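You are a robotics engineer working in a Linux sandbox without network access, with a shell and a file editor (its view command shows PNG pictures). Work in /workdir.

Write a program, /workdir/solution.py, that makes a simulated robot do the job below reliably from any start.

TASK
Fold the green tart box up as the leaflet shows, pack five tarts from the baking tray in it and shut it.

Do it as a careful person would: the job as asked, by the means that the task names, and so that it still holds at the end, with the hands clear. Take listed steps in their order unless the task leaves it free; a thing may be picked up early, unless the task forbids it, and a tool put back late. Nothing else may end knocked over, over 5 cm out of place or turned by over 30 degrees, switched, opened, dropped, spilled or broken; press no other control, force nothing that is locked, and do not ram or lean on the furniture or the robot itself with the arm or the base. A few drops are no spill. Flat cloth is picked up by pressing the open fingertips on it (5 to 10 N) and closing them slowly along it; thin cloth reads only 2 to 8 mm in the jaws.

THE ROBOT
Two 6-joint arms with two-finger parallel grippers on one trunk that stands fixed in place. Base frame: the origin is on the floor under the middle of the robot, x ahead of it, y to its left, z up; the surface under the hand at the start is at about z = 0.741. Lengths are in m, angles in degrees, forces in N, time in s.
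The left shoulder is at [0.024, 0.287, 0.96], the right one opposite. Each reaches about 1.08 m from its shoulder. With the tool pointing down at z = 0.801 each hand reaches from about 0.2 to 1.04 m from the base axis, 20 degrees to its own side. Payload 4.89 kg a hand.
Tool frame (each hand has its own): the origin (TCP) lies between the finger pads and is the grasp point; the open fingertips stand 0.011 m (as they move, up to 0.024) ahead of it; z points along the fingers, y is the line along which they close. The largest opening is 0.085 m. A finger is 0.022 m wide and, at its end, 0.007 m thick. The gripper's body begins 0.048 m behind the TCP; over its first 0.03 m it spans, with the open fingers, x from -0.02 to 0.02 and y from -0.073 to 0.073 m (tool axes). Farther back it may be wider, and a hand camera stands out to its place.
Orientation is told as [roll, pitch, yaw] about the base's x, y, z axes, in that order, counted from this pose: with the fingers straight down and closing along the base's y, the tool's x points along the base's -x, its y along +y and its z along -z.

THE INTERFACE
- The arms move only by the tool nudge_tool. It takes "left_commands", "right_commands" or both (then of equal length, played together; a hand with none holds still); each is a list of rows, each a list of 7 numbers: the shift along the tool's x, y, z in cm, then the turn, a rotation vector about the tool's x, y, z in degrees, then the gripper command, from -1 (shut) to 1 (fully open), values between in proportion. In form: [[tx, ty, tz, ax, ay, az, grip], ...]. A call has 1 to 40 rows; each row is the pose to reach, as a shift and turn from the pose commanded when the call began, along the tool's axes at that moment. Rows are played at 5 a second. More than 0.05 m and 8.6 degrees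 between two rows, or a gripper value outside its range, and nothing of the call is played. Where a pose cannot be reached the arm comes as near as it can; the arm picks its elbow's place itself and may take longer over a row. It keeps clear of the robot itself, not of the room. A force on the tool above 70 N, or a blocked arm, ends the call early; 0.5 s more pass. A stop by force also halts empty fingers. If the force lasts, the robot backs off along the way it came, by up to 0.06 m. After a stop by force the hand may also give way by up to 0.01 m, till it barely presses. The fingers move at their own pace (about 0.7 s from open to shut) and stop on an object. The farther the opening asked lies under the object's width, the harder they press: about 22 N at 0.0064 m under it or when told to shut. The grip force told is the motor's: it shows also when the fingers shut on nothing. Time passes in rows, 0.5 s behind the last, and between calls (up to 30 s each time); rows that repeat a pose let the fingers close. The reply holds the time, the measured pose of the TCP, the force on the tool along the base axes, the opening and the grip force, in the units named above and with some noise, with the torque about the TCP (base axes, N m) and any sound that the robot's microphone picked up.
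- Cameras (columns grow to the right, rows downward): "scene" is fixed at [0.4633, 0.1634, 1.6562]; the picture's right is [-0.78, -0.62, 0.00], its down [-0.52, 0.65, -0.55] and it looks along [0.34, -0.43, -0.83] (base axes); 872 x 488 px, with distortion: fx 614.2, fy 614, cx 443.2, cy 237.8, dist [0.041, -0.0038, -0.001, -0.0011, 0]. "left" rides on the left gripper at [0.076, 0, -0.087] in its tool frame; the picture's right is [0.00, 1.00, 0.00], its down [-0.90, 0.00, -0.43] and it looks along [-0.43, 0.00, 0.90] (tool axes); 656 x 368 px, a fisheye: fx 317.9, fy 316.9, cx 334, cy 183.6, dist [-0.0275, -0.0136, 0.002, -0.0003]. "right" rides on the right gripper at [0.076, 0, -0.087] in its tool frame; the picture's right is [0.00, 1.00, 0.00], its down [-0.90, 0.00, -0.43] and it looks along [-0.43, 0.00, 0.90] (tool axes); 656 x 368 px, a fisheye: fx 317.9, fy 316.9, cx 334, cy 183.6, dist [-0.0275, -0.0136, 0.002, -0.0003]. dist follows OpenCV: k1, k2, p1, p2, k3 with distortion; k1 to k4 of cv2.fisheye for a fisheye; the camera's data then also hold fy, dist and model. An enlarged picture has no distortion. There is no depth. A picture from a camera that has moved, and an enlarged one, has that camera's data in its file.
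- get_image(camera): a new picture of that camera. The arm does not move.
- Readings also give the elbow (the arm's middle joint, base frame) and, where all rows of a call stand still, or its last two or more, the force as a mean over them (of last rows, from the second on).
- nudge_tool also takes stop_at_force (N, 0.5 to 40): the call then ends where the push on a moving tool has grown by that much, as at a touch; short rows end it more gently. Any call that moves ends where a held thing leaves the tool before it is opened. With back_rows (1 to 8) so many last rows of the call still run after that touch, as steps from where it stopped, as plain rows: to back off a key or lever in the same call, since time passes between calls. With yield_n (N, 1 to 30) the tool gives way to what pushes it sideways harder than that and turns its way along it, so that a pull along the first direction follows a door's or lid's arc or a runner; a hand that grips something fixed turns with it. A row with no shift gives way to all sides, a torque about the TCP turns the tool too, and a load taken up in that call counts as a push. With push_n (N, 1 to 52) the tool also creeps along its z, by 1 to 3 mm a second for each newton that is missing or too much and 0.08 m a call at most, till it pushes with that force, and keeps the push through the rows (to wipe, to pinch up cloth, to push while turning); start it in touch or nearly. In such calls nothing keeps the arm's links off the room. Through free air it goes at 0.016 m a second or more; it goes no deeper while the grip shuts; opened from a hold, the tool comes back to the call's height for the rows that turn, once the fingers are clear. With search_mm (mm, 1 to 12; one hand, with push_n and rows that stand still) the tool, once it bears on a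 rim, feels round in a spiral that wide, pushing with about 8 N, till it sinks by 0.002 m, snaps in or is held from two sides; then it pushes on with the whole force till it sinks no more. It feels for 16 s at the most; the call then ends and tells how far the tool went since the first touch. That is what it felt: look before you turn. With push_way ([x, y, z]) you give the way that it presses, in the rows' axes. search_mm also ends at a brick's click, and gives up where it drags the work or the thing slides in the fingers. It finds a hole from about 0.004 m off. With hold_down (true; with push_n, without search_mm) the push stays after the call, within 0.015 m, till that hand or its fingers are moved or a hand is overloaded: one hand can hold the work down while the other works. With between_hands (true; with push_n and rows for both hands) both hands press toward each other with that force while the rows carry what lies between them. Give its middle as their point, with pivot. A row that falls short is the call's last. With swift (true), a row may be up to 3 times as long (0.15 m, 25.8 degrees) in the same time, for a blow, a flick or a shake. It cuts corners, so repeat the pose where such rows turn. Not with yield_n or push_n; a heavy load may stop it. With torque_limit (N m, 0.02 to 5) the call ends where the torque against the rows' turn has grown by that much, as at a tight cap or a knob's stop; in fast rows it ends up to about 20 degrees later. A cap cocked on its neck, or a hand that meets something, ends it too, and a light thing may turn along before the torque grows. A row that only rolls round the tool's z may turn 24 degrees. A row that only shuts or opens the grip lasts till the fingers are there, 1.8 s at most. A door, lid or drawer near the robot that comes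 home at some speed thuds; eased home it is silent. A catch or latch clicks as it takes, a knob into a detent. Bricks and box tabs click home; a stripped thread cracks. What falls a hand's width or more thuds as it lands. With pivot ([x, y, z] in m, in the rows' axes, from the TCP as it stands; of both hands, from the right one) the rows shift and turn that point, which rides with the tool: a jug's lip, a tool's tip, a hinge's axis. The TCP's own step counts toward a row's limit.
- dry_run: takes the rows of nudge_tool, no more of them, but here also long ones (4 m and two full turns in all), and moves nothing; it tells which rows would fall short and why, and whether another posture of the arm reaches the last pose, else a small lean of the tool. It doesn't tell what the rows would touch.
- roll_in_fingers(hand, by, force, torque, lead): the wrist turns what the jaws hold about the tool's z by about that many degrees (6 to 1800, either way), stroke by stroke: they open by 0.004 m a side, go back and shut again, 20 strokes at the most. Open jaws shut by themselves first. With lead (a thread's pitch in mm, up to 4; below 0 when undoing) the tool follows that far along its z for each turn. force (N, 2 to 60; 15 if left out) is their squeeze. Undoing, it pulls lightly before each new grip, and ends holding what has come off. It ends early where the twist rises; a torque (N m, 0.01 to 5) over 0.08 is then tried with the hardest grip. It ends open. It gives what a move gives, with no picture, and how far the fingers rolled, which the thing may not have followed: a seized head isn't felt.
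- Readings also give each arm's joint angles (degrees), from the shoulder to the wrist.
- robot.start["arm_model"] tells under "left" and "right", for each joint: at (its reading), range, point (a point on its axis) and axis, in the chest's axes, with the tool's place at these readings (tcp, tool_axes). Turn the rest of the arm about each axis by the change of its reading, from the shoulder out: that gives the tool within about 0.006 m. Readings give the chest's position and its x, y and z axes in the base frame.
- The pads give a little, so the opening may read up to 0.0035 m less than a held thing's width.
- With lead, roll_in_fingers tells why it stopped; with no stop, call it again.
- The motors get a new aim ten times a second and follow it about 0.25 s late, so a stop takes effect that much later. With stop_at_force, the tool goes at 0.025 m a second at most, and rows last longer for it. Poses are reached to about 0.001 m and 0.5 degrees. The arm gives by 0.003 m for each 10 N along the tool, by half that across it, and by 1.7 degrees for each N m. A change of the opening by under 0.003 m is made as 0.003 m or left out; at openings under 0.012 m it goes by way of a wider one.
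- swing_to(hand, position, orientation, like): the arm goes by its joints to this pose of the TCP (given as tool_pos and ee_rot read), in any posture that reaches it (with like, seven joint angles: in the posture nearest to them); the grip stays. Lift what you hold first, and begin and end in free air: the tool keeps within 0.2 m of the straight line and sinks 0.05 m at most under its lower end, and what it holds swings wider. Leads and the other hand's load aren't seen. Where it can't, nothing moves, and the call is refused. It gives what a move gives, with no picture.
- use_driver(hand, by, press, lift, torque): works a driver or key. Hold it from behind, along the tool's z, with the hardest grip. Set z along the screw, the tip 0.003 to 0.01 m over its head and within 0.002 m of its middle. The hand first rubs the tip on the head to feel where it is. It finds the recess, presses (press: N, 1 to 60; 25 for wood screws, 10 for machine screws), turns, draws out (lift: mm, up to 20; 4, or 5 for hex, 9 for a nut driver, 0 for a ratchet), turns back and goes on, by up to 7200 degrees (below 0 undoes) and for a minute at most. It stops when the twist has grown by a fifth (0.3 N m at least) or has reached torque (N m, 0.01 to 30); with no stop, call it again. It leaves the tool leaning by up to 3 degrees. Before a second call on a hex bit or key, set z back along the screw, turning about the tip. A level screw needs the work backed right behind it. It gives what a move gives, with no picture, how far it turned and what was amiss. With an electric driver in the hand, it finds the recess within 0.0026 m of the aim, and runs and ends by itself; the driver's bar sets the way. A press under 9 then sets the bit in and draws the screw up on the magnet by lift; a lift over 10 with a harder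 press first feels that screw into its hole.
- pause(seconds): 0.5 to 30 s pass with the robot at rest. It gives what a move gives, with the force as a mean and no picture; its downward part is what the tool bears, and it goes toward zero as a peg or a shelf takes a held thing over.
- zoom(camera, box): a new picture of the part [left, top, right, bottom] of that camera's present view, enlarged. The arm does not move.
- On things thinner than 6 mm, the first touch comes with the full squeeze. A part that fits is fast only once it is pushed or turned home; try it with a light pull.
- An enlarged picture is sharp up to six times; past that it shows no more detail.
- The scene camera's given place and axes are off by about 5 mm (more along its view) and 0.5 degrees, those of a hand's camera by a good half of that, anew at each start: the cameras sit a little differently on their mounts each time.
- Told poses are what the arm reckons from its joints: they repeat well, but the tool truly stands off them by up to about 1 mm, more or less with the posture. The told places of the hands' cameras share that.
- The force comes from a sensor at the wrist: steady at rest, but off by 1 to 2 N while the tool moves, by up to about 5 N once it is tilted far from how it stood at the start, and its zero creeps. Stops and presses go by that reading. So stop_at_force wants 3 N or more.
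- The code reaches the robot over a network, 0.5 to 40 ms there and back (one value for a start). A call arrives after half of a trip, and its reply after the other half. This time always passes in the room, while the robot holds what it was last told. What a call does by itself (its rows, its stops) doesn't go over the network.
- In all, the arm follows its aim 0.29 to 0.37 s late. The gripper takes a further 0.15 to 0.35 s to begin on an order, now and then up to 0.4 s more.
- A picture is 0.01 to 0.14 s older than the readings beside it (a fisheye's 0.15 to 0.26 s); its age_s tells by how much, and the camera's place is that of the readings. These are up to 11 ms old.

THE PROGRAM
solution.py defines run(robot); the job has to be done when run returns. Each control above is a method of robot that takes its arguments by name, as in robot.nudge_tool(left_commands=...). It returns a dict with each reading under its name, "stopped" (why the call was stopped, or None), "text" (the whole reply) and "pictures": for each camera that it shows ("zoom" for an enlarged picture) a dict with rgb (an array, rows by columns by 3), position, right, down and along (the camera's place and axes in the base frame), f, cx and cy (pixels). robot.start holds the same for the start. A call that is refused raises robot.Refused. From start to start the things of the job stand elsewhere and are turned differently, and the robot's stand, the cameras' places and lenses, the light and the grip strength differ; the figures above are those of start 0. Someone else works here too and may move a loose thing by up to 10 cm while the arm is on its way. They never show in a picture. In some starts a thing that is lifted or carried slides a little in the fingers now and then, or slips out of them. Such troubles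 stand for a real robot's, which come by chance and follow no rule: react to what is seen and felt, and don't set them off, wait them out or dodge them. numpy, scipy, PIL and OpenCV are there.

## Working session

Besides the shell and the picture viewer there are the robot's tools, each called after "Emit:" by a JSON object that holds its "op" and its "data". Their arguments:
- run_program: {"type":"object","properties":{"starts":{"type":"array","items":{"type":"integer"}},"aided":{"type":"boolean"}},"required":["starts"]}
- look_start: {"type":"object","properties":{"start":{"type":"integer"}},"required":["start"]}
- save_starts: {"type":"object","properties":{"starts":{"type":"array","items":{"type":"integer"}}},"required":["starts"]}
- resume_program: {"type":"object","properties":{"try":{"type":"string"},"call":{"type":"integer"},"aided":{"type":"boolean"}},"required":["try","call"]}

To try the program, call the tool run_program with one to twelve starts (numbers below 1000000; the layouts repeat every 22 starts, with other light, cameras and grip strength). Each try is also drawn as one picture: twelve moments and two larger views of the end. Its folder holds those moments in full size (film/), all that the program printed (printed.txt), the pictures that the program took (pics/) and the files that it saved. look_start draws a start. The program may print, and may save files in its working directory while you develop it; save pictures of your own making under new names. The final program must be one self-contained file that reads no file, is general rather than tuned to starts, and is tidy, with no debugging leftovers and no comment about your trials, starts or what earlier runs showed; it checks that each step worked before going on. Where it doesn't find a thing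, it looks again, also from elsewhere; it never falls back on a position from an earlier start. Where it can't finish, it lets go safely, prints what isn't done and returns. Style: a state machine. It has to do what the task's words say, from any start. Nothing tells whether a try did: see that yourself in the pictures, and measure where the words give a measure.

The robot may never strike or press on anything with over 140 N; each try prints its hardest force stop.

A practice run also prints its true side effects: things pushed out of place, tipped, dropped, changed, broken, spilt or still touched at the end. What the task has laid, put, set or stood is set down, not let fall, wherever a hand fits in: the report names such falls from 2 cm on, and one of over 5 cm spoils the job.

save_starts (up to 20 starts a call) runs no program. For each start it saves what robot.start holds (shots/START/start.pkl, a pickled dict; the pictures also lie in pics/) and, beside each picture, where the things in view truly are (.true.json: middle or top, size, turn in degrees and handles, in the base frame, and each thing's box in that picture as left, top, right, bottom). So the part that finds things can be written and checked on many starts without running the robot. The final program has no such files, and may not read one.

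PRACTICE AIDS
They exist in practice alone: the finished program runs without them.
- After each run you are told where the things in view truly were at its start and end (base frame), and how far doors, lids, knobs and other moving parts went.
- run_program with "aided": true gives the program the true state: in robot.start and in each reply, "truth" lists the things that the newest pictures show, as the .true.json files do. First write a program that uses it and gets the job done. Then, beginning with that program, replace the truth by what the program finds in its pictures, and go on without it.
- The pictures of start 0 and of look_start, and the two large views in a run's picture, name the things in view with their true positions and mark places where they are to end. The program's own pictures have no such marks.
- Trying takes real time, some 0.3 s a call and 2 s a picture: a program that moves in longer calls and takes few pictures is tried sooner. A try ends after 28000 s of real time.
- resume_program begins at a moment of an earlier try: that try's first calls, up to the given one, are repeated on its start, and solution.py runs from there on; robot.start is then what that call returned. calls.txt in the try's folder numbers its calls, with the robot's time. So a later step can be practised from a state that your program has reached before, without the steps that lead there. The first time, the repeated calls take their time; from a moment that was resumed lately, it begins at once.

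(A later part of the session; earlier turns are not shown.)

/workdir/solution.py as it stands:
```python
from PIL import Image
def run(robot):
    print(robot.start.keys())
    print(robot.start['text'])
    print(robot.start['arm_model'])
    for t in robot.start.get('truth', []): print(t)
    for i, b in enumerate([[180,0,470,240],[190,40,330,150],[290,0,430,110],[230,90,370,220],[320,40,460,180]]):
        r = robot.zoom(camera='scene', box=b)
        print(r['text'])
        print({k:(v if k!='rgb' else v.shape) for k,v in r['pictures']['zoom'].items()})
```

View /tmp/grid0.png

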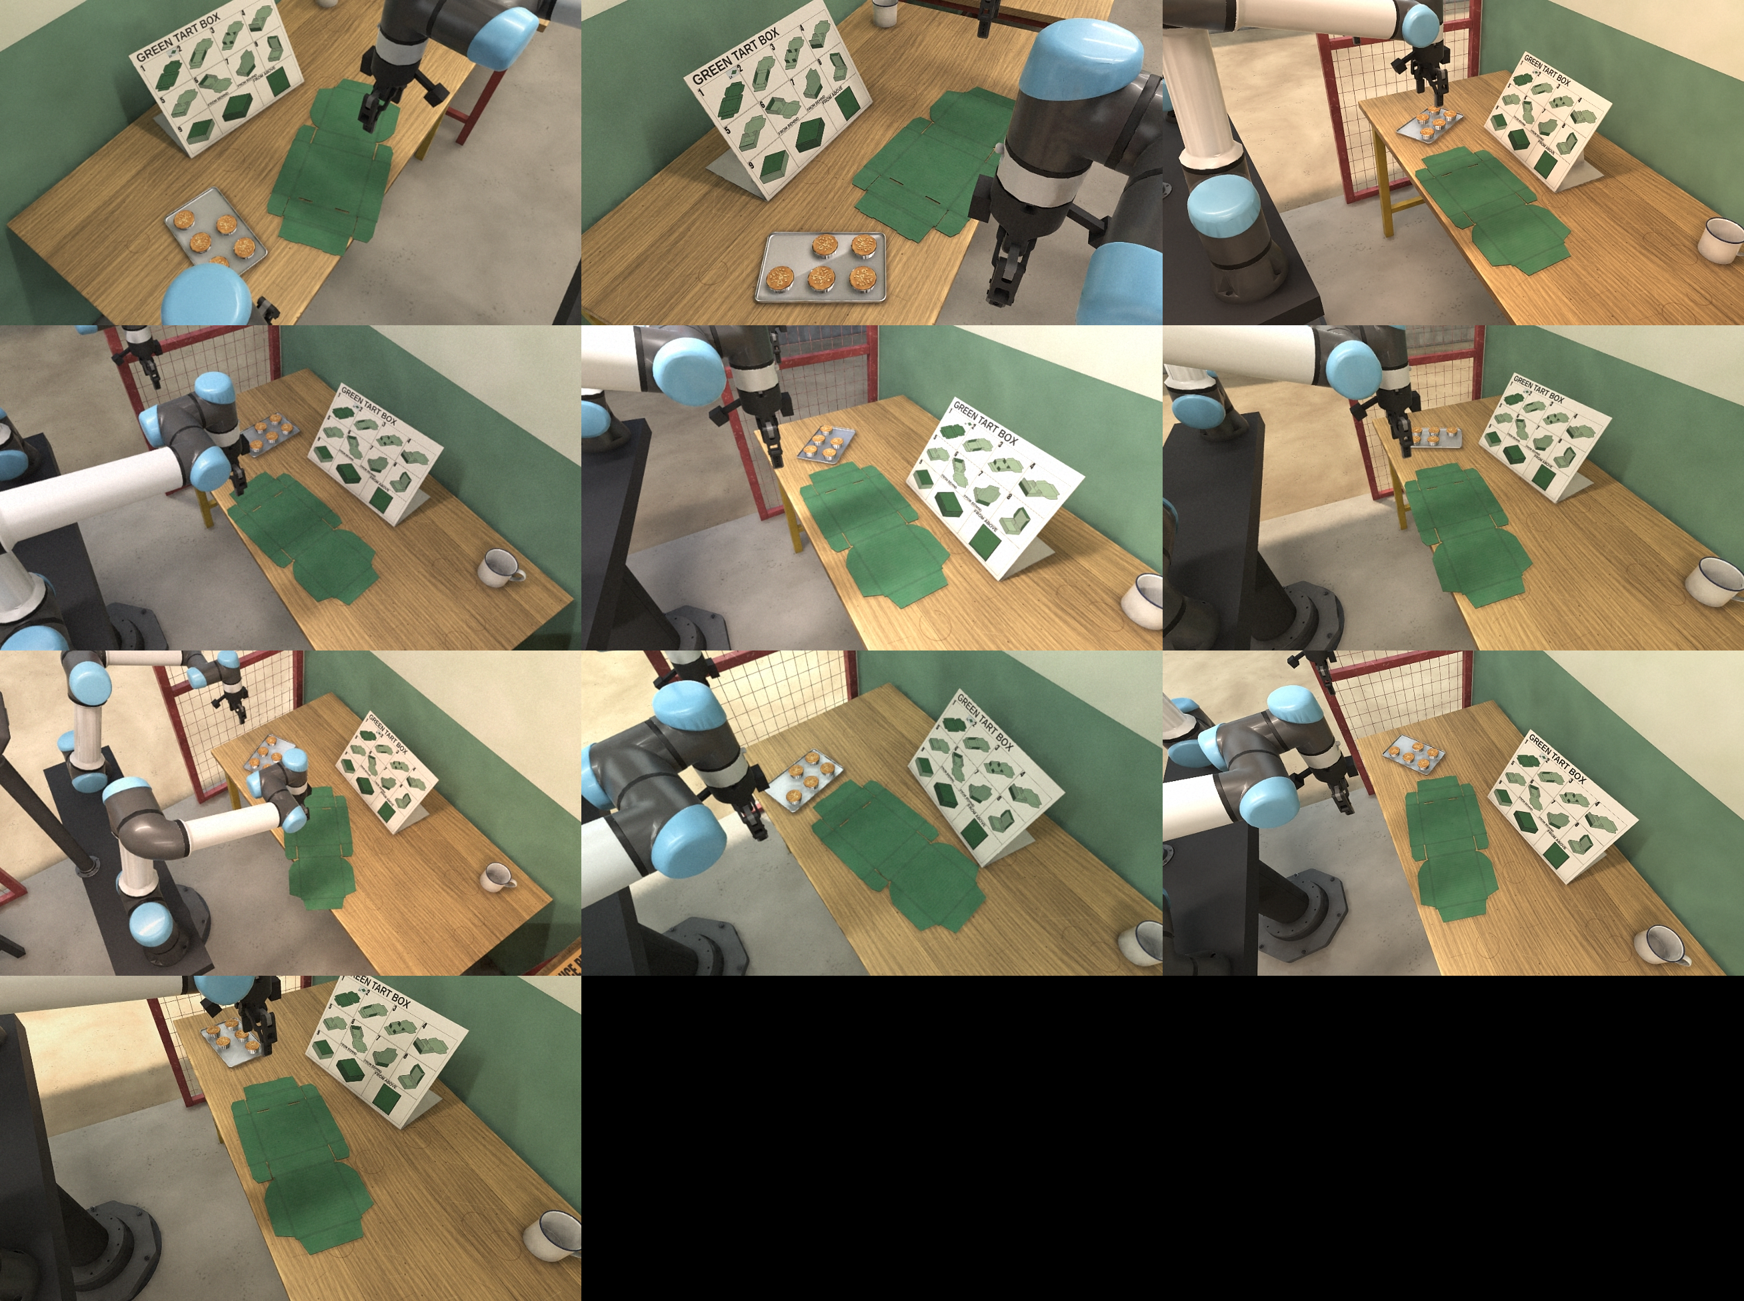

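View /tmp/grid1.png

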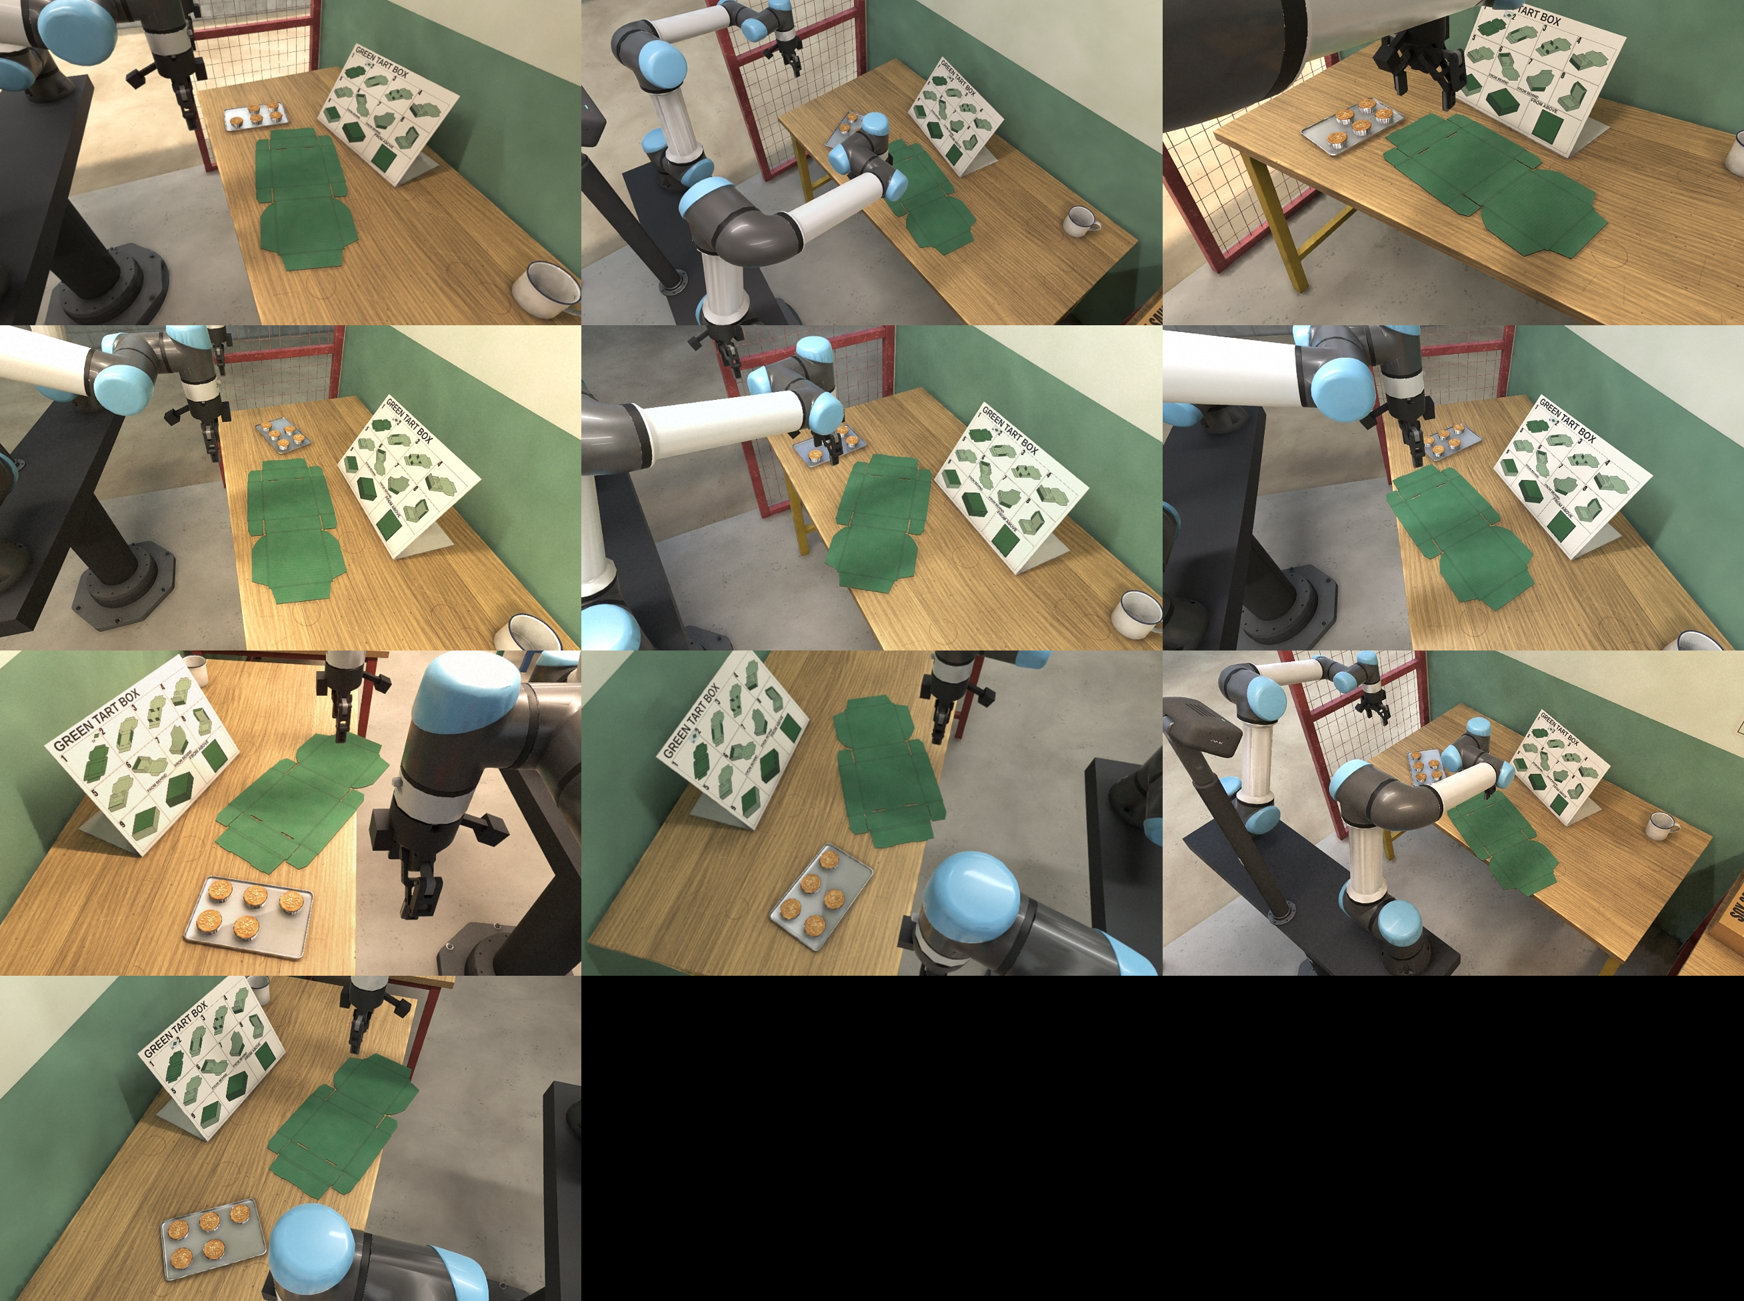

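```bash
cd /workdir; cat > /tmp/a.py <<'EOF'
import json, pickle, numpy as np
from collections import defaultdict
acc=defaultdict(lambda: defaultdict(list))
for s in range(20):
    things={}
    for c in ['scene','left','right']:
        for t in json.load(open(f'shots/{s}/pics/000_{c}.true.json'))['things']:
            things[t['name']]=t
    b=things.get('green tart box')
    if 'baking tray' in things: print(s, things['baking tray'])
    c=np.array(b['centre'])
    a=np.radians(b['yaw'])
    l,r=things.get('green tart box inner wall'),things.get('green tart box back wall')
    if l and r:
        d=np.array(r['centre'])-l['centre']; a=np.arctan2(d[1],d[0])-np.pi/2
    R=np.array([[np.cos(a),-np.sin(a),0],[np.sin(a),np.cos(a),0],[0,0,1]])
    for n,t in things.items():
        if 'pivot' in t:
            acc[n]['centre'].append(R.T@(np.array(t['centre'])-c))
            acc[n]['pivot'].append(R.T@(np.array(t['pivot'])-c))
            acc[n]['axis'].append(R.T@(np.array(t['axis']))/1000)
            acc[n]['so'].append(np.array(t['shut_open']+[t['now']])/1000)
            if 'handles' in t: acc[n]['h'].append(R.T@(np.array(t['handles'][0])-c))
for n in acc:
    print(n[15:], len(acc[n]['centre']), {k:np.round(np.mean(v,0)*1000,1).tolist() for k,v in acc[n].items()})
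EOF
python3 /tmp/a.py; python3 -c "import mujoco" ; pip list 2>/dev/null | head -50
```

```text
4 {'name': 'baking tray', 'centre': [0.775, 0.198, 0.75], 'size': [0.15, 0.235, 0.01], 'yaw': -38.0, 'tilt': 0, 'foot_top_z': [0.745, 0.755], 'box': [500, 174, 604, 299]}
6 {'name': 'baking tray', 'centre': [0.772, 0.174, 0.744], 'size': [0.15, 0.235, 0.01], 'yaw': -59.0, 'tilt': 0, 'foot_top_z': [0.739, 0.749], 'box': [561, 128, 626, 276]}
7 {'name': 'baking tray', 'centre': [0.721, 0.108, 0.748], 'size': [0.15, 0.235, 0.01], 'yaw': 108.0, 'tilt': 0, 'foot_top_z': [0.743, 0.753], 'box': [458, 152, 544, 284]}
8 {'name': 'baking tray', 'centre': [0.783, 0.207, 0.746], 'size': [0.15, 0.235, 0.01], 'yaw': 40.0, 'tilt': 0, 'foot_top_z': [0.741, 0.751], 'box': [489, 189, 591, 295]}
10 {'name': 'baking tray', 'centre': [0.766, 0.094, 0.735], 'size': [0.15, 0.235, 0.01], 'yaw': 83.0, 'tilt': 0, 'foot_top_z': [0.73, 0.74], 'box': [496, 179, 593, 300]}
11 {'name': 'baking tray', 'centre': [0.761, 0.308, 0.742], 'size': [0.15, 0.235, 0.01], 'yaw': 122.0, 'tilt': 0, 'foot_top_z': [0.737, 0.747], 'box': [545, 148, 616, 286]}
13 {'name': 'baking tray', 'centre': [0.842, 0.104, 0.752], 'size': [0.15, 0.235, 0.01], 'yaw': 20.0, 'tilt': 0, 'foot_top_z': [0.747, 0.757], 'box': [493, 207, 606, 308]}
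18 {'name': 'baking tray', 'centre': [0.794, 0.136, 0.749], 'size': [0.15, 0.235, 0.01], 'yaw': -40.0, 'tilt': 0, 'foot_top_z': [0.744, 0.754], 'box': [513, 166, 616, 300]}
right side 20 {'centre': [112.2, -0.1, 0.0], 'pivot': [86.5, -0.1, 0.0], 'axis': [-0.0, -1.0, 0.0], 'so': [90.0, 0.0, 0.0]}
right front ear 18 {'centre': [111.8, -117.7, 0.0], 'pivot': [112.6, -88.3, 0.0], 'axis': [-1.0, 0.0, 0.0], 'so': [90.0, 0.0, 0.0], 'h': [107.6, -140.2, 0.0]}
front wall 16 {'centre': [-0.1, -117.1, 0.0], 'pivot': [0.0, -91.4, 0.0], 'axis': [-1.0, 0.0, 0.0], 'so': [90.0, 0.0, 0.0]}
wall top 11 {'centre': [-0.2, -146.3, 0.0], 'pivot': [-0.3, -142.4, 0.0], 'axis': [-1.0, 0.0, 0.0], 'so': [90.0, 0.0, 0.0]}
right back ear 20 {'centre': [112.1, 116.7, 0.0], 'pivot': [112.9, 88.0, 0.0], 'axis': [1.0, -0.0, 0.0], 'so': [90.0, 0.0, 0.0], 'h': [107.9, 138.6, 0.0]}
inner wall 7 {'centre': [-0.0, -174.6, 0.0], 'pivot': [-0.1, -149.3, 0.0], 'axis': [-1.0, 0.0, 0.0], 'so': [90.0, 0.0, 0.0], 'h': [-0.2, -191.7, 0.0]}
back wall 19 {'centre': [0.2, 117.4, 0.0], 'pivot': [0.2, 91.7, 0.0], 'axis': [1.0, -0.0, 0.0], 'so': [90.0, 0.0, 0.0]}
left side 10 {'centre': [-112.0, 0.2, 0.0], 'pivot': [-86.5, 0.4, 0.0], 'axis': [0.0, 1.0, 0.0], 'so': [90.0, 0.0, 0.0]}
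left front ear 4 {'centre': [-111.9, -117.5, 0.0], 'pivot': [-112.3, -88.2, 0.0], 'axis': [-1.0, 0.0, 0.0], 'so': [90.0, 0.0, 0.0], 'h': [-101.6, -140.0, 0.0]}
lid 14 {'centre': [0.2, 229.2, 0.0], 'pivot': [0.1, 142.6, 0.0], 'axis': [1.0, -0.0, 0.0], 'so': [90.0, 0.0, 0.0]}
right lid wing 15 {'centre': [102.2, 232.3, 0.0], 'pivot': [82.3, 229.1, 0.0], 'axis': [-0.0, -1.0, 0.0], 'so': [90.0, 0.0, 0.0], 'h': [117.3, 244.2, 0.0]}
left back ear 6 {'centre': [-112.1, 116.8, 0.0], 'pivot': [-112.7, 88.2, 0.0], 'axis': [1.0, -0.0, 0.0], 'so': [90.0, 0.0, 0.0], 'h': [-101.9, 138.7, 0.0]}
left lid wing 4 {'centre': [-101.2, 232.5, 0.0], 'pivot': [-81.2, 229.5, 0.0], 'axis': [0.0, 1.0, 0.0], 'so': [90.0, 0.0, 0.0], 'h': [-116.3, 244.7, 0.0]}
lid flap 5 {'centre': [0.7, 336.9, 0.0], 'pivot': [0.6, 315.6, 0.0], 'axis': [1.0, -0.0, 0.0], 'so': [90.0, 0.0, 0.0], 'h': [0.4, 350.5, 0.0]}
```

```bash
mkdir -p /workdir/dev; cd /workdir; cat > dev/base.py <<'EOF'
import numpy as np, time, pickle, os
from scipy.spatial.transform import Rotation as Rot
import cv2
R0 = np.diag([-1., 1., -1.])
def rot_from(rpy): return Rot.from_euler('xyz', rpy, degrees=True).as_matrix() @ R0
def rpy_of(R): return Rot.from_matrix(R @ R0.T).as_euler('xyz', degrees=True)
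def RV(axis, deg): 
    a=np.array(axis,float); return Rot.from_rotvec(a/np.linalg.norm(a)*np.radians(deg)).as_matrix()
np.set_printoptions(precision=4, suppress=True, linewidth=200)
class Rig:
    def __init__(s, robot):
        s.r = robot; s.last = robot.start; s.cmd = {}; s.grip = {}
        for h in ('left', 'right'):
            s.sync(h); s.grip[h] = float(np.clip(s.last[h+'_opening']/0.0425-1,-1,1))
    def meas(s, h): return np.array(s.last[h+'_tool_pos']), rot_from(s.last[h+'_ee_rot'])
    def sync(s, h): s.cmd[h] = s.meas(h)
    def force(s,h): return np.array(s.last[h+'_ft_force'])
    def go(s, h, way, step=0.04, turn=8, **kw):
        p, R = s.cmd[h]; g = s.grip[h]; seq = []
        for w in way:
            q, Q = np.array(w[0], float), w[1]
            g1 = g if len(w) < 3 else w[2]
            rv = Rot.from_matrix(R.T @ Q).as_rotvec()
            n = max(1, int(np.ceil(max(np.linalg.norm(q-p)/step, np.degrees(np.linalg.norm(rv))/turn))))
            for i in range(1, n+1): seq.append((p+(q-p)*i/n, R @ Rot.from_rotvec(rv*i/n).as_matrix(), g+(g1-g)*i/n))
            p, R, g = q, Q, g1
        for k in range(0, len(seq), 40):
            p0, Q0 = s.cmd[h]; part = seq[k:k+40]
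            rows = [[*map(float, Q0.T @ (p-p0)*100), *map(float, Rot.from_matrix(Q0.T @ R).as_rotvec(degrees=True)), float(g)] for p, R, g in part]
            s.last = s.r.nudge_tool(**{h+'_commands': rows}, **kw)
            s.cmd[h] = part[-1][:2]; s.grip[h] = part[-1][2]
            if s.last['stopped'] or 'push_n' in kw:
                s.sync(h); 
                if s.last['stopped']: print('STOP', h, s.last['stopped']); return s.last['stopped']
EOF
cat > dev/e.py <<'EOF'
def run(robot):
    g=Rig(robot)
    print(os.getcwd(), os.listdir('.'))
    box=[t for t in robot.start['truth'] if t['name']=='green tart box'][0]
    c=np.array(box['centre']); Rb=RV([0,0,1],box['yaw'])
    R=RV([0,0,1],box['yaw']-180)@rot_from([0,25.5,0])
    for y in (-0.12,0.05,0.25):
        cam=c+Rb@[0,y,0.33]
        t=time.time()
        g.go('right',[(cam-R@[0.076,0,-0.087],R)])
        print(time.time()-t, g.last['text'], g.last.keys(), g.last['pictures'].keys(), g.cmd['right'][0], rpy_of(g.cmd['right'][1]))
        r=robot.get_image(camera='right')
        print(r['text'], r.keys(), {k:v for k,v in r['pictures']['right'].items() if k!='rgb'})
        for b in ([234,40,434,190],[234,170,434,320]):
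            r=robot.zoom(camera='right',box=b)
        print(r['text'], r.keys(), {k:v for k,v in r['pictures']['zoom'].items() if k!='rgb'})
    g.go('right',[([0.62,-0.1,0.95],rot_from([0,0,0]),-1)])
    R=rot_from([0,0,-90])@RV([0,1,0],-64.5)
    R=RV([0,0,1],-90)@rot_from([0,-64.5,0])
    print(R)
    cam=np.array([0.62,0.25,1.03])
    g.go('left',[(cam-R@[0.076,0,-0.087],R)])
    print(g.last['text'])
    for yaw,gr in ((0,-1),(90,-1),(90,0),(90,1)):
        g.go('right',[([0.62,-0.1,0.95],rot_from([0,0,yaw]),gr)]*5)
        robot.get_image(camera='left')
        robot.zoom(camera='left',box=[204,63,464,303])
    print(g.last['text'])
EOF
cat dev/base.py dev/e.py > solution.py
```

```text
(no output)
```

Emit:
{"op": "run_program", "data": {"starts": [5], "aided": true}}

```text
start 5: the program ran to its end; ended at 22 s after 26 calls; force stops 0; side effects: none; picture: runs/003_start5/film.png
truly, at the start (base frame, m): green tart box middle [0.722, -0.215, 0.733], turned 175.0 degrees; tart middle [0.882, 0.172, 0.746], turned 86.0 degrees; green tart box inside top [0.722, -0.217, 0.734], turned 175.0 degrees; tart middle [0.784, 0.136, 0.746], turned 36.0 degrees; tart middle [0.744, 0.232, 0.746], turned -114.0 degrees; tart middle [0.715, 0.166, 0.746], turned -64.0 degrees; tart middle [0.813, 0.202, 0.746], turned -14.0 degrees; green tart box right side middle [0.61, -0.205, 0.733], turned to -0.0 degrees (shut 90.0, open 0.0); green tart box right back ear middle [0.6, -0.322, 0.733], turned to 0.0 degrees (shut 90.0, open 0.0); green tart box right front ear middle [0.62, -0.088, 0.733], turned to -0.0 degrees (shut 90.0, open 0.0); green tart box back wall middle [0.712, -0.332, 0.733], turned to -0.0 degrees (shut 90.0, open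 0.0); green tart box right lid wing middle [0.601, -0.438, 0.733], turned to 0.0 degrees (shut 90.0, open 0.0); green tart box front wall middle [0.732, -0.098, 0.733], turned to -0.0 degrees (shut 90.0, open 0.0); green tart box wall top middle [0.734, -0.069, 0.733], turned to -0.0 degrees (shut 90.0, open 0.0); green tart box lid middle [0.702, -0.443, 0.733], turned to 0.0 degrees (shut 90.0, open 0.0); green tart box inner wall middle [0.736, -0.041, 0.733], turned to 0.0 degrees (shut 90.0, open 0.0)
truly, at the end (base frame, m): green tart box middle [0.722, -0.215, 0.733], turned 175.0 degrees; tart middle [0.882, 0.172, 0.746], turned 86.0 degrees; green tart box inside top [0.722, -0.217, 0.734], turned 175.0 degrees; tart middle [0.784, 0.136, 0.746], turned 36.0 degrees; tart middle [0.744, 0.232, 0.746], turned -114.0 degrees; tart middle [0.715, 0.166, 0.746], turned -64.0 degrees; tart middle [0.813, 0.202, 0.746], turned -14.0 degrees; green tart box right front ear middle [0.62, -0.088, 0.733], turned to -0.0 degrees (shut 90.0, open 0.0); green tart box right side middle [0.61, -0.205, 0.733], turned to -0.0 degrees (shut 90.0, open 0.0); green tart box front wall middle [0.732, -0.098, 0.733], turned to -0.0 degrees (shut 90.0, open 0.0); green tart box wall top middle [0.734, -0.069, 0.733], turned to -0.0 degrees (shut 90.0, open 0.0); green tart box inner wall middle [0.736, -0.041, 0.733], turned to 0.0 degrees (shut 90.0, open 0.0); green tart box right back ear middle [0.6, -0.322, 0.733], turned to 0.0 degrees (shut 90.0, open 0.0); green tart box left front ear middle [0.843, -0.107, 0.733], turned to -0.0 degrees (shut 90.0, open 0.0); green tart box left side middle [0.833, -0.224, 0.733], turned to 0.0 degrees (shut 90.0, open 0.0); green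 tart box back wall middle [0.712, -0.332, 0.733], turned to -0.0 degrees (shut 90.0, open 0.0)
truly, parts that move: green tart box right side turns from 90 (shut) to 0 (open) degrees: -0 at the start, -0 to -0 on the way, -0 at the end; green tart box right back ear turns from 90 (shut) to 0 (open) degrees: 0 at the start, 0 to 0 on the way, 0 at the end; green tart box right front ear turns from 90 (shut) to 0 (open) degrees: -0 at the start, -0 to -0 on the way, -0 at the end; green tart box back wall turns from 90 (shut) to 0 (open) degrees: -0 at the start, -0 to -0 on the way, -0 at the end; green tart box right lid wing turns from 90 (shut) to 0 (open) degrees: 0 at the start, 0 to 0 on the way, 0 at the end; green tart box front wall turns from 90 (shut) to 0 (open) degrees: -0 at the start, -0 to -0 on the way, -0 at the end; green tart box wall top turns from 90 (shut) to 0 (open) degrees: -0 at the start, -0 to -0 on the way, -0 at the end; green tart box lid turns from 90 (shut) to 0 (open) degrees: 0 at the start, 0 to 0 on the way, 0 at the end
[]) [ 0.7312 -0.4668  0.9518] [ 0.  25.5 -5. ]
taken dict_keys(['stopped', 'text', 'taken', 'truth', 'pictures']) {'position': array([ 0.6994, -0.4642,  1.0626]), 'right': array([ 0.0899,  0.9959, -0.0007]), 'down': array([ 0.9959, -0.09  ,  0.0001]), 'along': array([ 0.0001, -0.0007, -1.    ]), 'f': 317.9, 'cx': 334.0, 'cy': 183.6, 'fy': 316.9, 'dist': array([-0.0275, -0.0136,  0.002 , -0.0003]), 'model': 'fisheye', 'age_s': 0.221}
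2.93 times; it has an f, cx and cy of its own dict_keys(['stopped', 'text', '2.93 times; it has an f, cx and cy of its own', 'truth', 'pictures']) {'position': array([ 0.6993, -0.4645,  1.0625]), 'right': array([ 0.0899,  0.9959, -0.0011]), 'down': array([ 0.9959, -0.09  , -0.    ]), 'along': array([-0.0001, -0.0011, -1.    ]), 'f': 931.7, 'cx': 327.8, 'cy': 124.3, 'age_s': 0.204}
[[-0.      1.      0.    ]
 [ 0.4305  0.     -0.9026]
 [-0.9026  0.     -0.4305]]
clock: 12.0
left_tool_pos: [0.6201, 0.1387, 1.0616]
left_ee_rot: [0.1, -64.7, -90.1]
left_ft_force: [0.6, -0.2, -0.1]
left_wrist_torque: [0.03, 0.09, -0.08]
left_opening: 0.0851
left_grasp_force: 0.2
left_joint angles: [-7.4, 14.0, 0.0, 103.5, 102.5, 26.3, -106.8]
left_elbow: [0.1631, 0.4261, 1.372]
right_tool_pos: [0.6198, -0.0998, 0.9498]
right_ee_rot: [0.0, 0.1, 0.1]
right_ft_force: [0.5, -0.4, -0.4]
right_wrist_torque: [0.06, 0.04, -0.01]
right_opening: 0.0
right_grasp_force: 30.4
right_joint angles: [17.7, 23.8, 0.0, 89.7, 113.5, 89.9, 17.6]
right_elbow: [0.2221, -0.3609, 1.3489]
left joints allow a turn about the tool's z of: [70.0, -280.0]
chest position: [-0.0002, 0.0002, 0.96]
chest axes: [[1.0, 0.0, 0.0], [0.0, 1.0, 0.0], [0.0, 0.0, 1.0]]
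clock: 22.2
left_tool_pos: [0.6202, 0.139, 1.0615]
left_ee_rot: [-0.1, -64.7, -89.8]
left_ft_force: [0.3, -0.1, 0.0]
left_mean force: [0.42, -0.08, 0.06]
left_wrist_torque: [0.03, 0.08, -0.05]
left_opening: 0.0851
left_grasp_force: 0.1
left_joint angles: [-7.4, 14.0, 0.0, 103.5, 102.4, 26.3, -106.7]
left_elbow: [0.1631, 0.4261, 1.372]
right_tool_pos: [0.6197, -0.0999, 0.9498]
right_ee_rot: [0.2, 0.1, 89.9]
right_ft_force: [0.9, 0.5, -0.4]
right_mean force: [0.67, 0.28, -0.38]
right_wrist_torque: [-0.04, 0.1, -0.01]
right_opening: 0.0847
right_grasp_force: 0.0
right_joint angles: [17.8, 23.9, 0.0, 89.6, 113.3, 90.0, -72.1]
right_elbow: [0.2221, -0.3609, 1.3489]
right joints allow a turn about the tool's z of: [240.0, -100.0]
chest position: [-0.0002, 0.0002, 0.96]
chest axes: [[1.0, 0.0, 0.0], [0.0, 1.0, 0.0], [0.0, 0.0, 1.0]]
```

```bash
cd /workdir; head -c 2200 runs/003_start5/printed.txt; ls runs/003_start5/pics | grep png | tr '\n' ' '; head -5 runs/003_start5/calls.txt | cut -c1-300
cat > dev/mont.py <<'EOF'
import sys, numpy as np
from PIL import Image, ImageDraw
def mont(files, out, cols=2, w=None):
    ims=[Image.open(f).convert('RGB') for f in files]
    w=w or ims[0].width; h=int(ims[0].height*w/ims[0].width)
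    rows=(len(ims)+cols-1)//cols
    M=Image.new('RGB',(cols*w,rows*h))
    for i,(im,f) in enumerate(zip(ims,files)):
        im=im.resize((w,h),Image.LANCZOS); ImageDraw.Draw(im).text((3,3),f.split('/')[-1],fill=(255,255,0))
        M.paste(im,(i%cols*w,i//cols*h))
    M.save(out)
if __name__=='__main__':
    mont(sys.argv[3:],'/tmp/m.png',int(sys.argv[1]),int(sys.argv[2]))
EOF
python3 dev/mont.py 2 656 $(ls runs/003_start5/pics/*zoom.png | tail -4) $(ls runs/003_start5/pics/*left.png | tail -4|head -2)
```

```text
/workdir/runs/003_start5 ['.link', 'solution.py', 'printed.txt', 'pics']
1.0030739307403564 clock: 2.4
left_tool_pos: [0.6122, 0.34, 1.022]
left_ee_rot: [0.0, 0.0, 0.0]
left_ft_force: [0.0, -0.5, -0.7]
left_wrist_torque: [0.08, -0.01, 0.0]
left_opening: 0.0851
left_grasp_force: 0.0
left_joint angles: [-5.6, 9.1, 0.0, 98.1, 107.2, 90.0, -5.6]
left_elbow: [0.127, 0.42, 1.3802]
right_tool_pos: [0.7634, -0.0982, 0.9517]
right_ee_rot: [-0.2, 25.4, -5.2]
right_ft_force: [0.1, 0.5, -0.7]
right_wrist_torque: [-0.05, 0.06, 0.0]
right_opening: 0.0851
right_grasp_force: 0.1
right_joint angles: [12.3, 62.1, 0.0, 20.2, 57.8, 82.8, 15.8]
right_elbow: [0.426, -0.333, 1.1589]
right joints allow a turn about the tool's z of: [160.0, -190.0]
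chest position: [-0.0002, 0.0003, 0.96]
chest axes: [[1.0, 0.0001, 0.0], [-0.0001, 1.0, -0.0001], [0.0, 0.0001, 1.0]] dict_keys(['stopped', 'text', 'clock', 'left_tool_pos', 'left_ee_rot', 'left_ft_force', 'left_wrist_torque', 'left_opening', 'left_grasp_force', 'left_joint angles', 'left_elbow', 'right_tool_pos', 'right_ee_rot', 'right_ft_force', 'right_wrist_torque', 'right_opening', 'right_grasp_force', 'right_joint angles', 'right_elbow', "right joints allow a turn about the tool's z of", 'chest position', 'chest axes', 'truth', 'pictures']) dict_keys([]) [ 0.7635 -0.0982  0.9518] [ 0.  25.5 -5. ]
taken dict_keys(['stopped', 'text', 'taken', 'truth', 'pictures']) {'position': array([ 0.7318, -0.0949,  1.062 ]), 'right': array([ 0.0899,  0.996 , -0.003 ]), 'down': array([ 0.996 , -0.0899, -0.0004]), 'along': array([-0.0007, -0.0028, -1.    ]), 'f': 317.9, 'cx': 334.0, 'cy': 183.6, 'fy': 316.9, 'dist': array([-0.0275, -0.0136,  0.002 , -0.0003]), 'model': 'fisheye', 'age_s': 0.227}
2.93 times; it has an f, cx and cy of its own dict_keys(['stopped', 'text', '2.93 times; it has an f, cx and cy of its own', 'truth', 'pictures']) {'position': array([ 0.7317, -0.0948,  1.062 ]), 'right': array([ 0.0899,  0.996 , -0.003 ]), 'down': array([ 0.996 , -0.0899, -0.0004]), 'along': array([-0.0007, -0.0028, -1.    ]), 'f': 931.7, 'cx': 327.8, 'cy': 124.3, 'age_s': 0.223}
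0.6897971630096436 clock: 4.1
left_tool_pos: [0.6122, 0.3397, 1.0221]
left_ee_rot: 000_left.png 000_right.png 000_scene.png 002_right.png 003_zoom.png 004_zoom.png 006_right.png 007_zoom.png 008_zoom.png 011_right.png 012_zoom.png 013_zoom.png 018_left.png 019_zoom.png 022_left.png 023_zoom.png 025_left.png 026_zoom.png 028_left.png 029_zoom.png 1 2.4 s nudge_tool
2 2.4 s get_image
3 2.4 s zoom
4 2.4 s zoom
5 4.1 s nudge_tool
```

View /tmp/m.png

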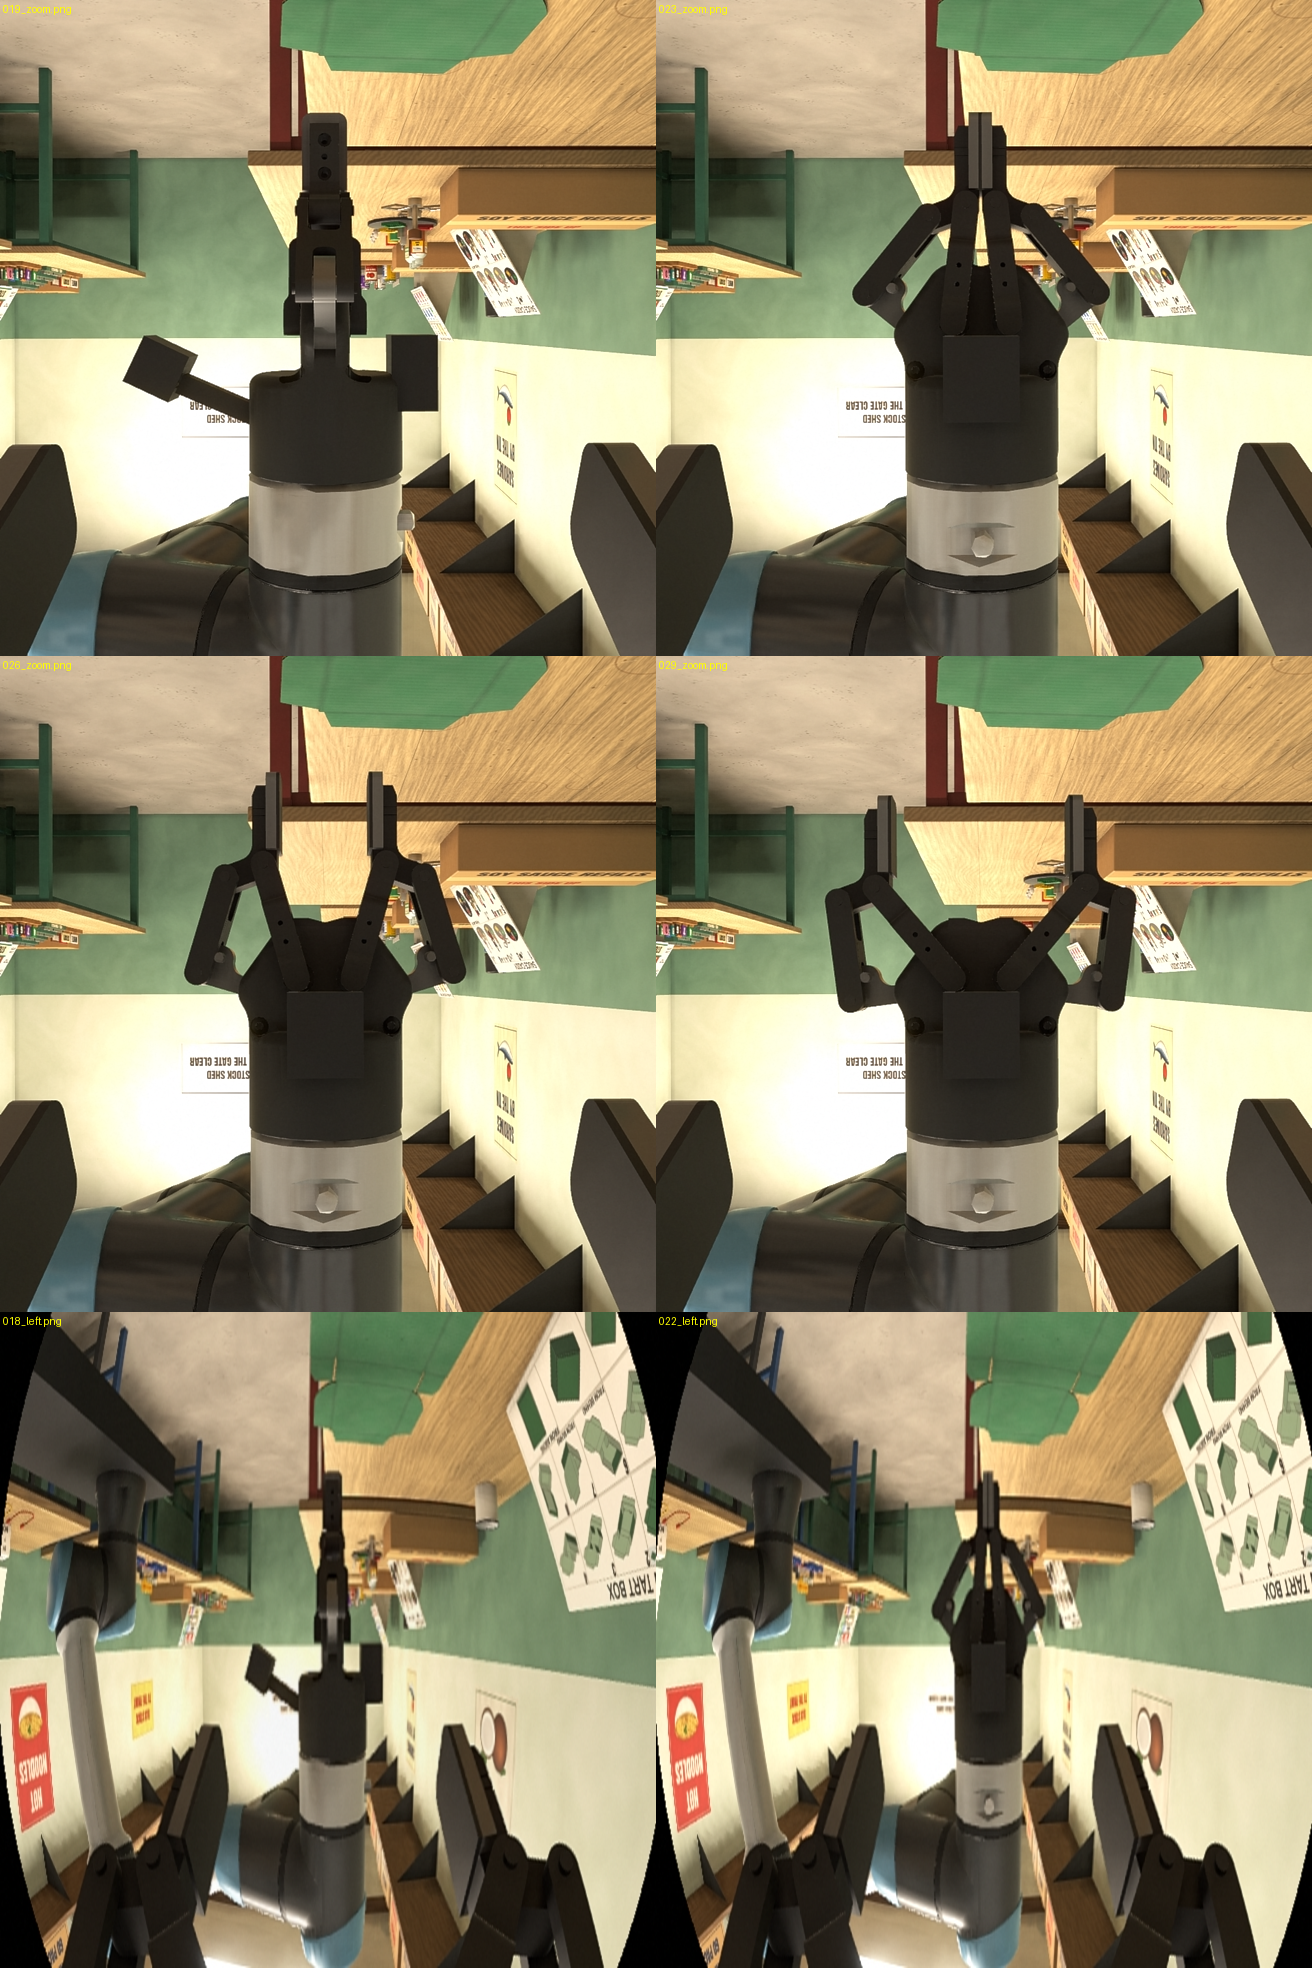

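```bash
cd /workdir; cat > dev/cam.py <<'EOF'
import json, numpy as np, cv2
from PIL import Image
def load(path):
    d=json.load(open(path[:-4]+'.json')); d={k:(np.array(v) if isinstance(v,list) else v) for k,v in d.items()}
    d['rgb']=np.array(Image.open(path).convert('RGB')); return d
def project(pic,P):
    d=np.asarray(P,float)-pic['position']
    x,y,z=d@pic['right'],d@pic['down'],d@pic['along']
    k=pic.get('dist'); 
    if pic.get('model')=='fisheye':
        r=np.hypot(x,y)+1e-12; t=np.arctan2(r,z); t2=t*t
        s=t*(1+t2*(k[0]+t2*(k[1]+t2*(k[2]+t2*k[3]))))/r; u,v=x*s,y*s
    else:
        z=np.maximum(z,1e-4);u,v=x/z,y/z
        if k is not None:
            r2=u*u+v*v; s=1+r2*(k[0]+r2*(k[1]+r2*k[4]))
            u,v=u*s+2*k[2]*u*v+k[3]*(r2+2*u*u), v*s+k[2]*(r2+2*v*v)+2*k[3]*u*v
    return np.stack([pic['f']*u+pic['cx'],pic.get('fy',pic['f'])*v+pic['cy']],-1)
def rect(pic,o,ex,ey,xr,yr,res):
    xs=np.arange(xr[0],xr[1],res); ys=np.arange(yr[0],yr[1],res)
    P=o+xs[None,:,None]*ex+ys[:,None,None]*ey
    uv=project(pic,P).astype(np.float32)
    return cv2.remap(pic['rgb'],uv[...,0],uv[...,1],cv2.INTER_CUBIC)
def grid(im,xr,yr,res,step=0.01,lab=2):
    ov=im.copy()
    for i in range(int(np.ceil(xr[0]/step)),int(xr[1]/step)+1):
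        u=int(round((i*step-xr[0])/res)); cv2.line(ov,(u,0),(u,im.shape[0]),(255,0,255),1)
    for i in range(int(np.ceil(yr[0]/step)),int(yr[1]/step)+1):
        u=int(round((i*step-yr[0])/res)); cv2.line(ov,(0,u),(im.shape[1],u),(255,0,255),1)
    im=cv2.addWeighted(im,0.8,ov,0.2,0)
    for i in range(int(np.ceil(xr[0]/step)),int(xr[1]/step)+1):
        u=int(round((i*step-xr[0])/res))
        if i%lab==0: cv2.putText(im,str(int(round(i*step*1000))),(u-10,12),0,0.4,(0,0,255),1)
    for i in range(int(np.ceil(yr[0]/step)),int(yr[1]/step)+1):
        u=int(round((i*step-yr[0])/res))
        if i%lab==0: cv2.putText(im,str(int(round(i*step*1000))),(0,u+4),0,0.4,(0,0,255),1)
    return im
EOF
cat > /tmp/a.py <<'EOF'
import sys; sys.path.insert(0,'dev')
from cam import *; from base import *
d='runs/003_start5/pics/'
Rb=RV([0,0,1],175.1); c=np.array([0.7218,-0.2148,0.7343])
xr=(-0.22,0.38); yr=(-0.15,0.15); res=0.00035
acc=0;w=0
for n in ['003','004','007','008','012','013']:
    p=load(d+n+'_zoom.png'); print(p['rgb'].shape)
    im=rect(p,c,Rb[:,1],Rb[:,0],xr,yr,res).astype(float); m=cv2.erode((im.sum(2)>0).astype(np.uint8),np.ones((7,7)))[...,None]
    acc=acc+im*m; w=w+m
im=(acc/np.maximum(w,1)).astype(np.uint8)
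for n in ['002','011']:
    p=load(d+n+'_right.png'); i2=rect(p,c,Rb[:,1],Rb[:,0],xr,yr,res); 
    m=(im.sum(2)==0); 
    if n=='002': m[:,800:]=False
    im[m]=i2[m]
Image.fromarray(grid(im,xr,yr,res)).save('/tmp/m.png')
ims=[]
for n in ['019','023','026','029']:
    p=load(d+n+'_zoom.png'); print(p['rgb'].shape)
    xr=(-0.1,0.08);yr=(-0.17,0.03);res=0.0004
    ims.append(grid(rect(p,np.array([0.62,-0.1,0.95]),np.array([1,0,0]),np.array([0,0,-1.]),xr,yr,res),xr,yr,res))
Image.fromarray((255*(np.hstack(ims)/255)**0.6).astype(np.uint8)).save('/tmp/m2.png')
EOF
python3 /tmp/a.py
```

```text
(656, 656, 3)
(656, 656, 3)
(656, 656, 3)
(656, 656, 3)
(656, 656, 3)
(656, 656, 3)
(656, 656, 3)
(656, 656, 3)
(656, 656, 3)
(656, 656, 3)
```

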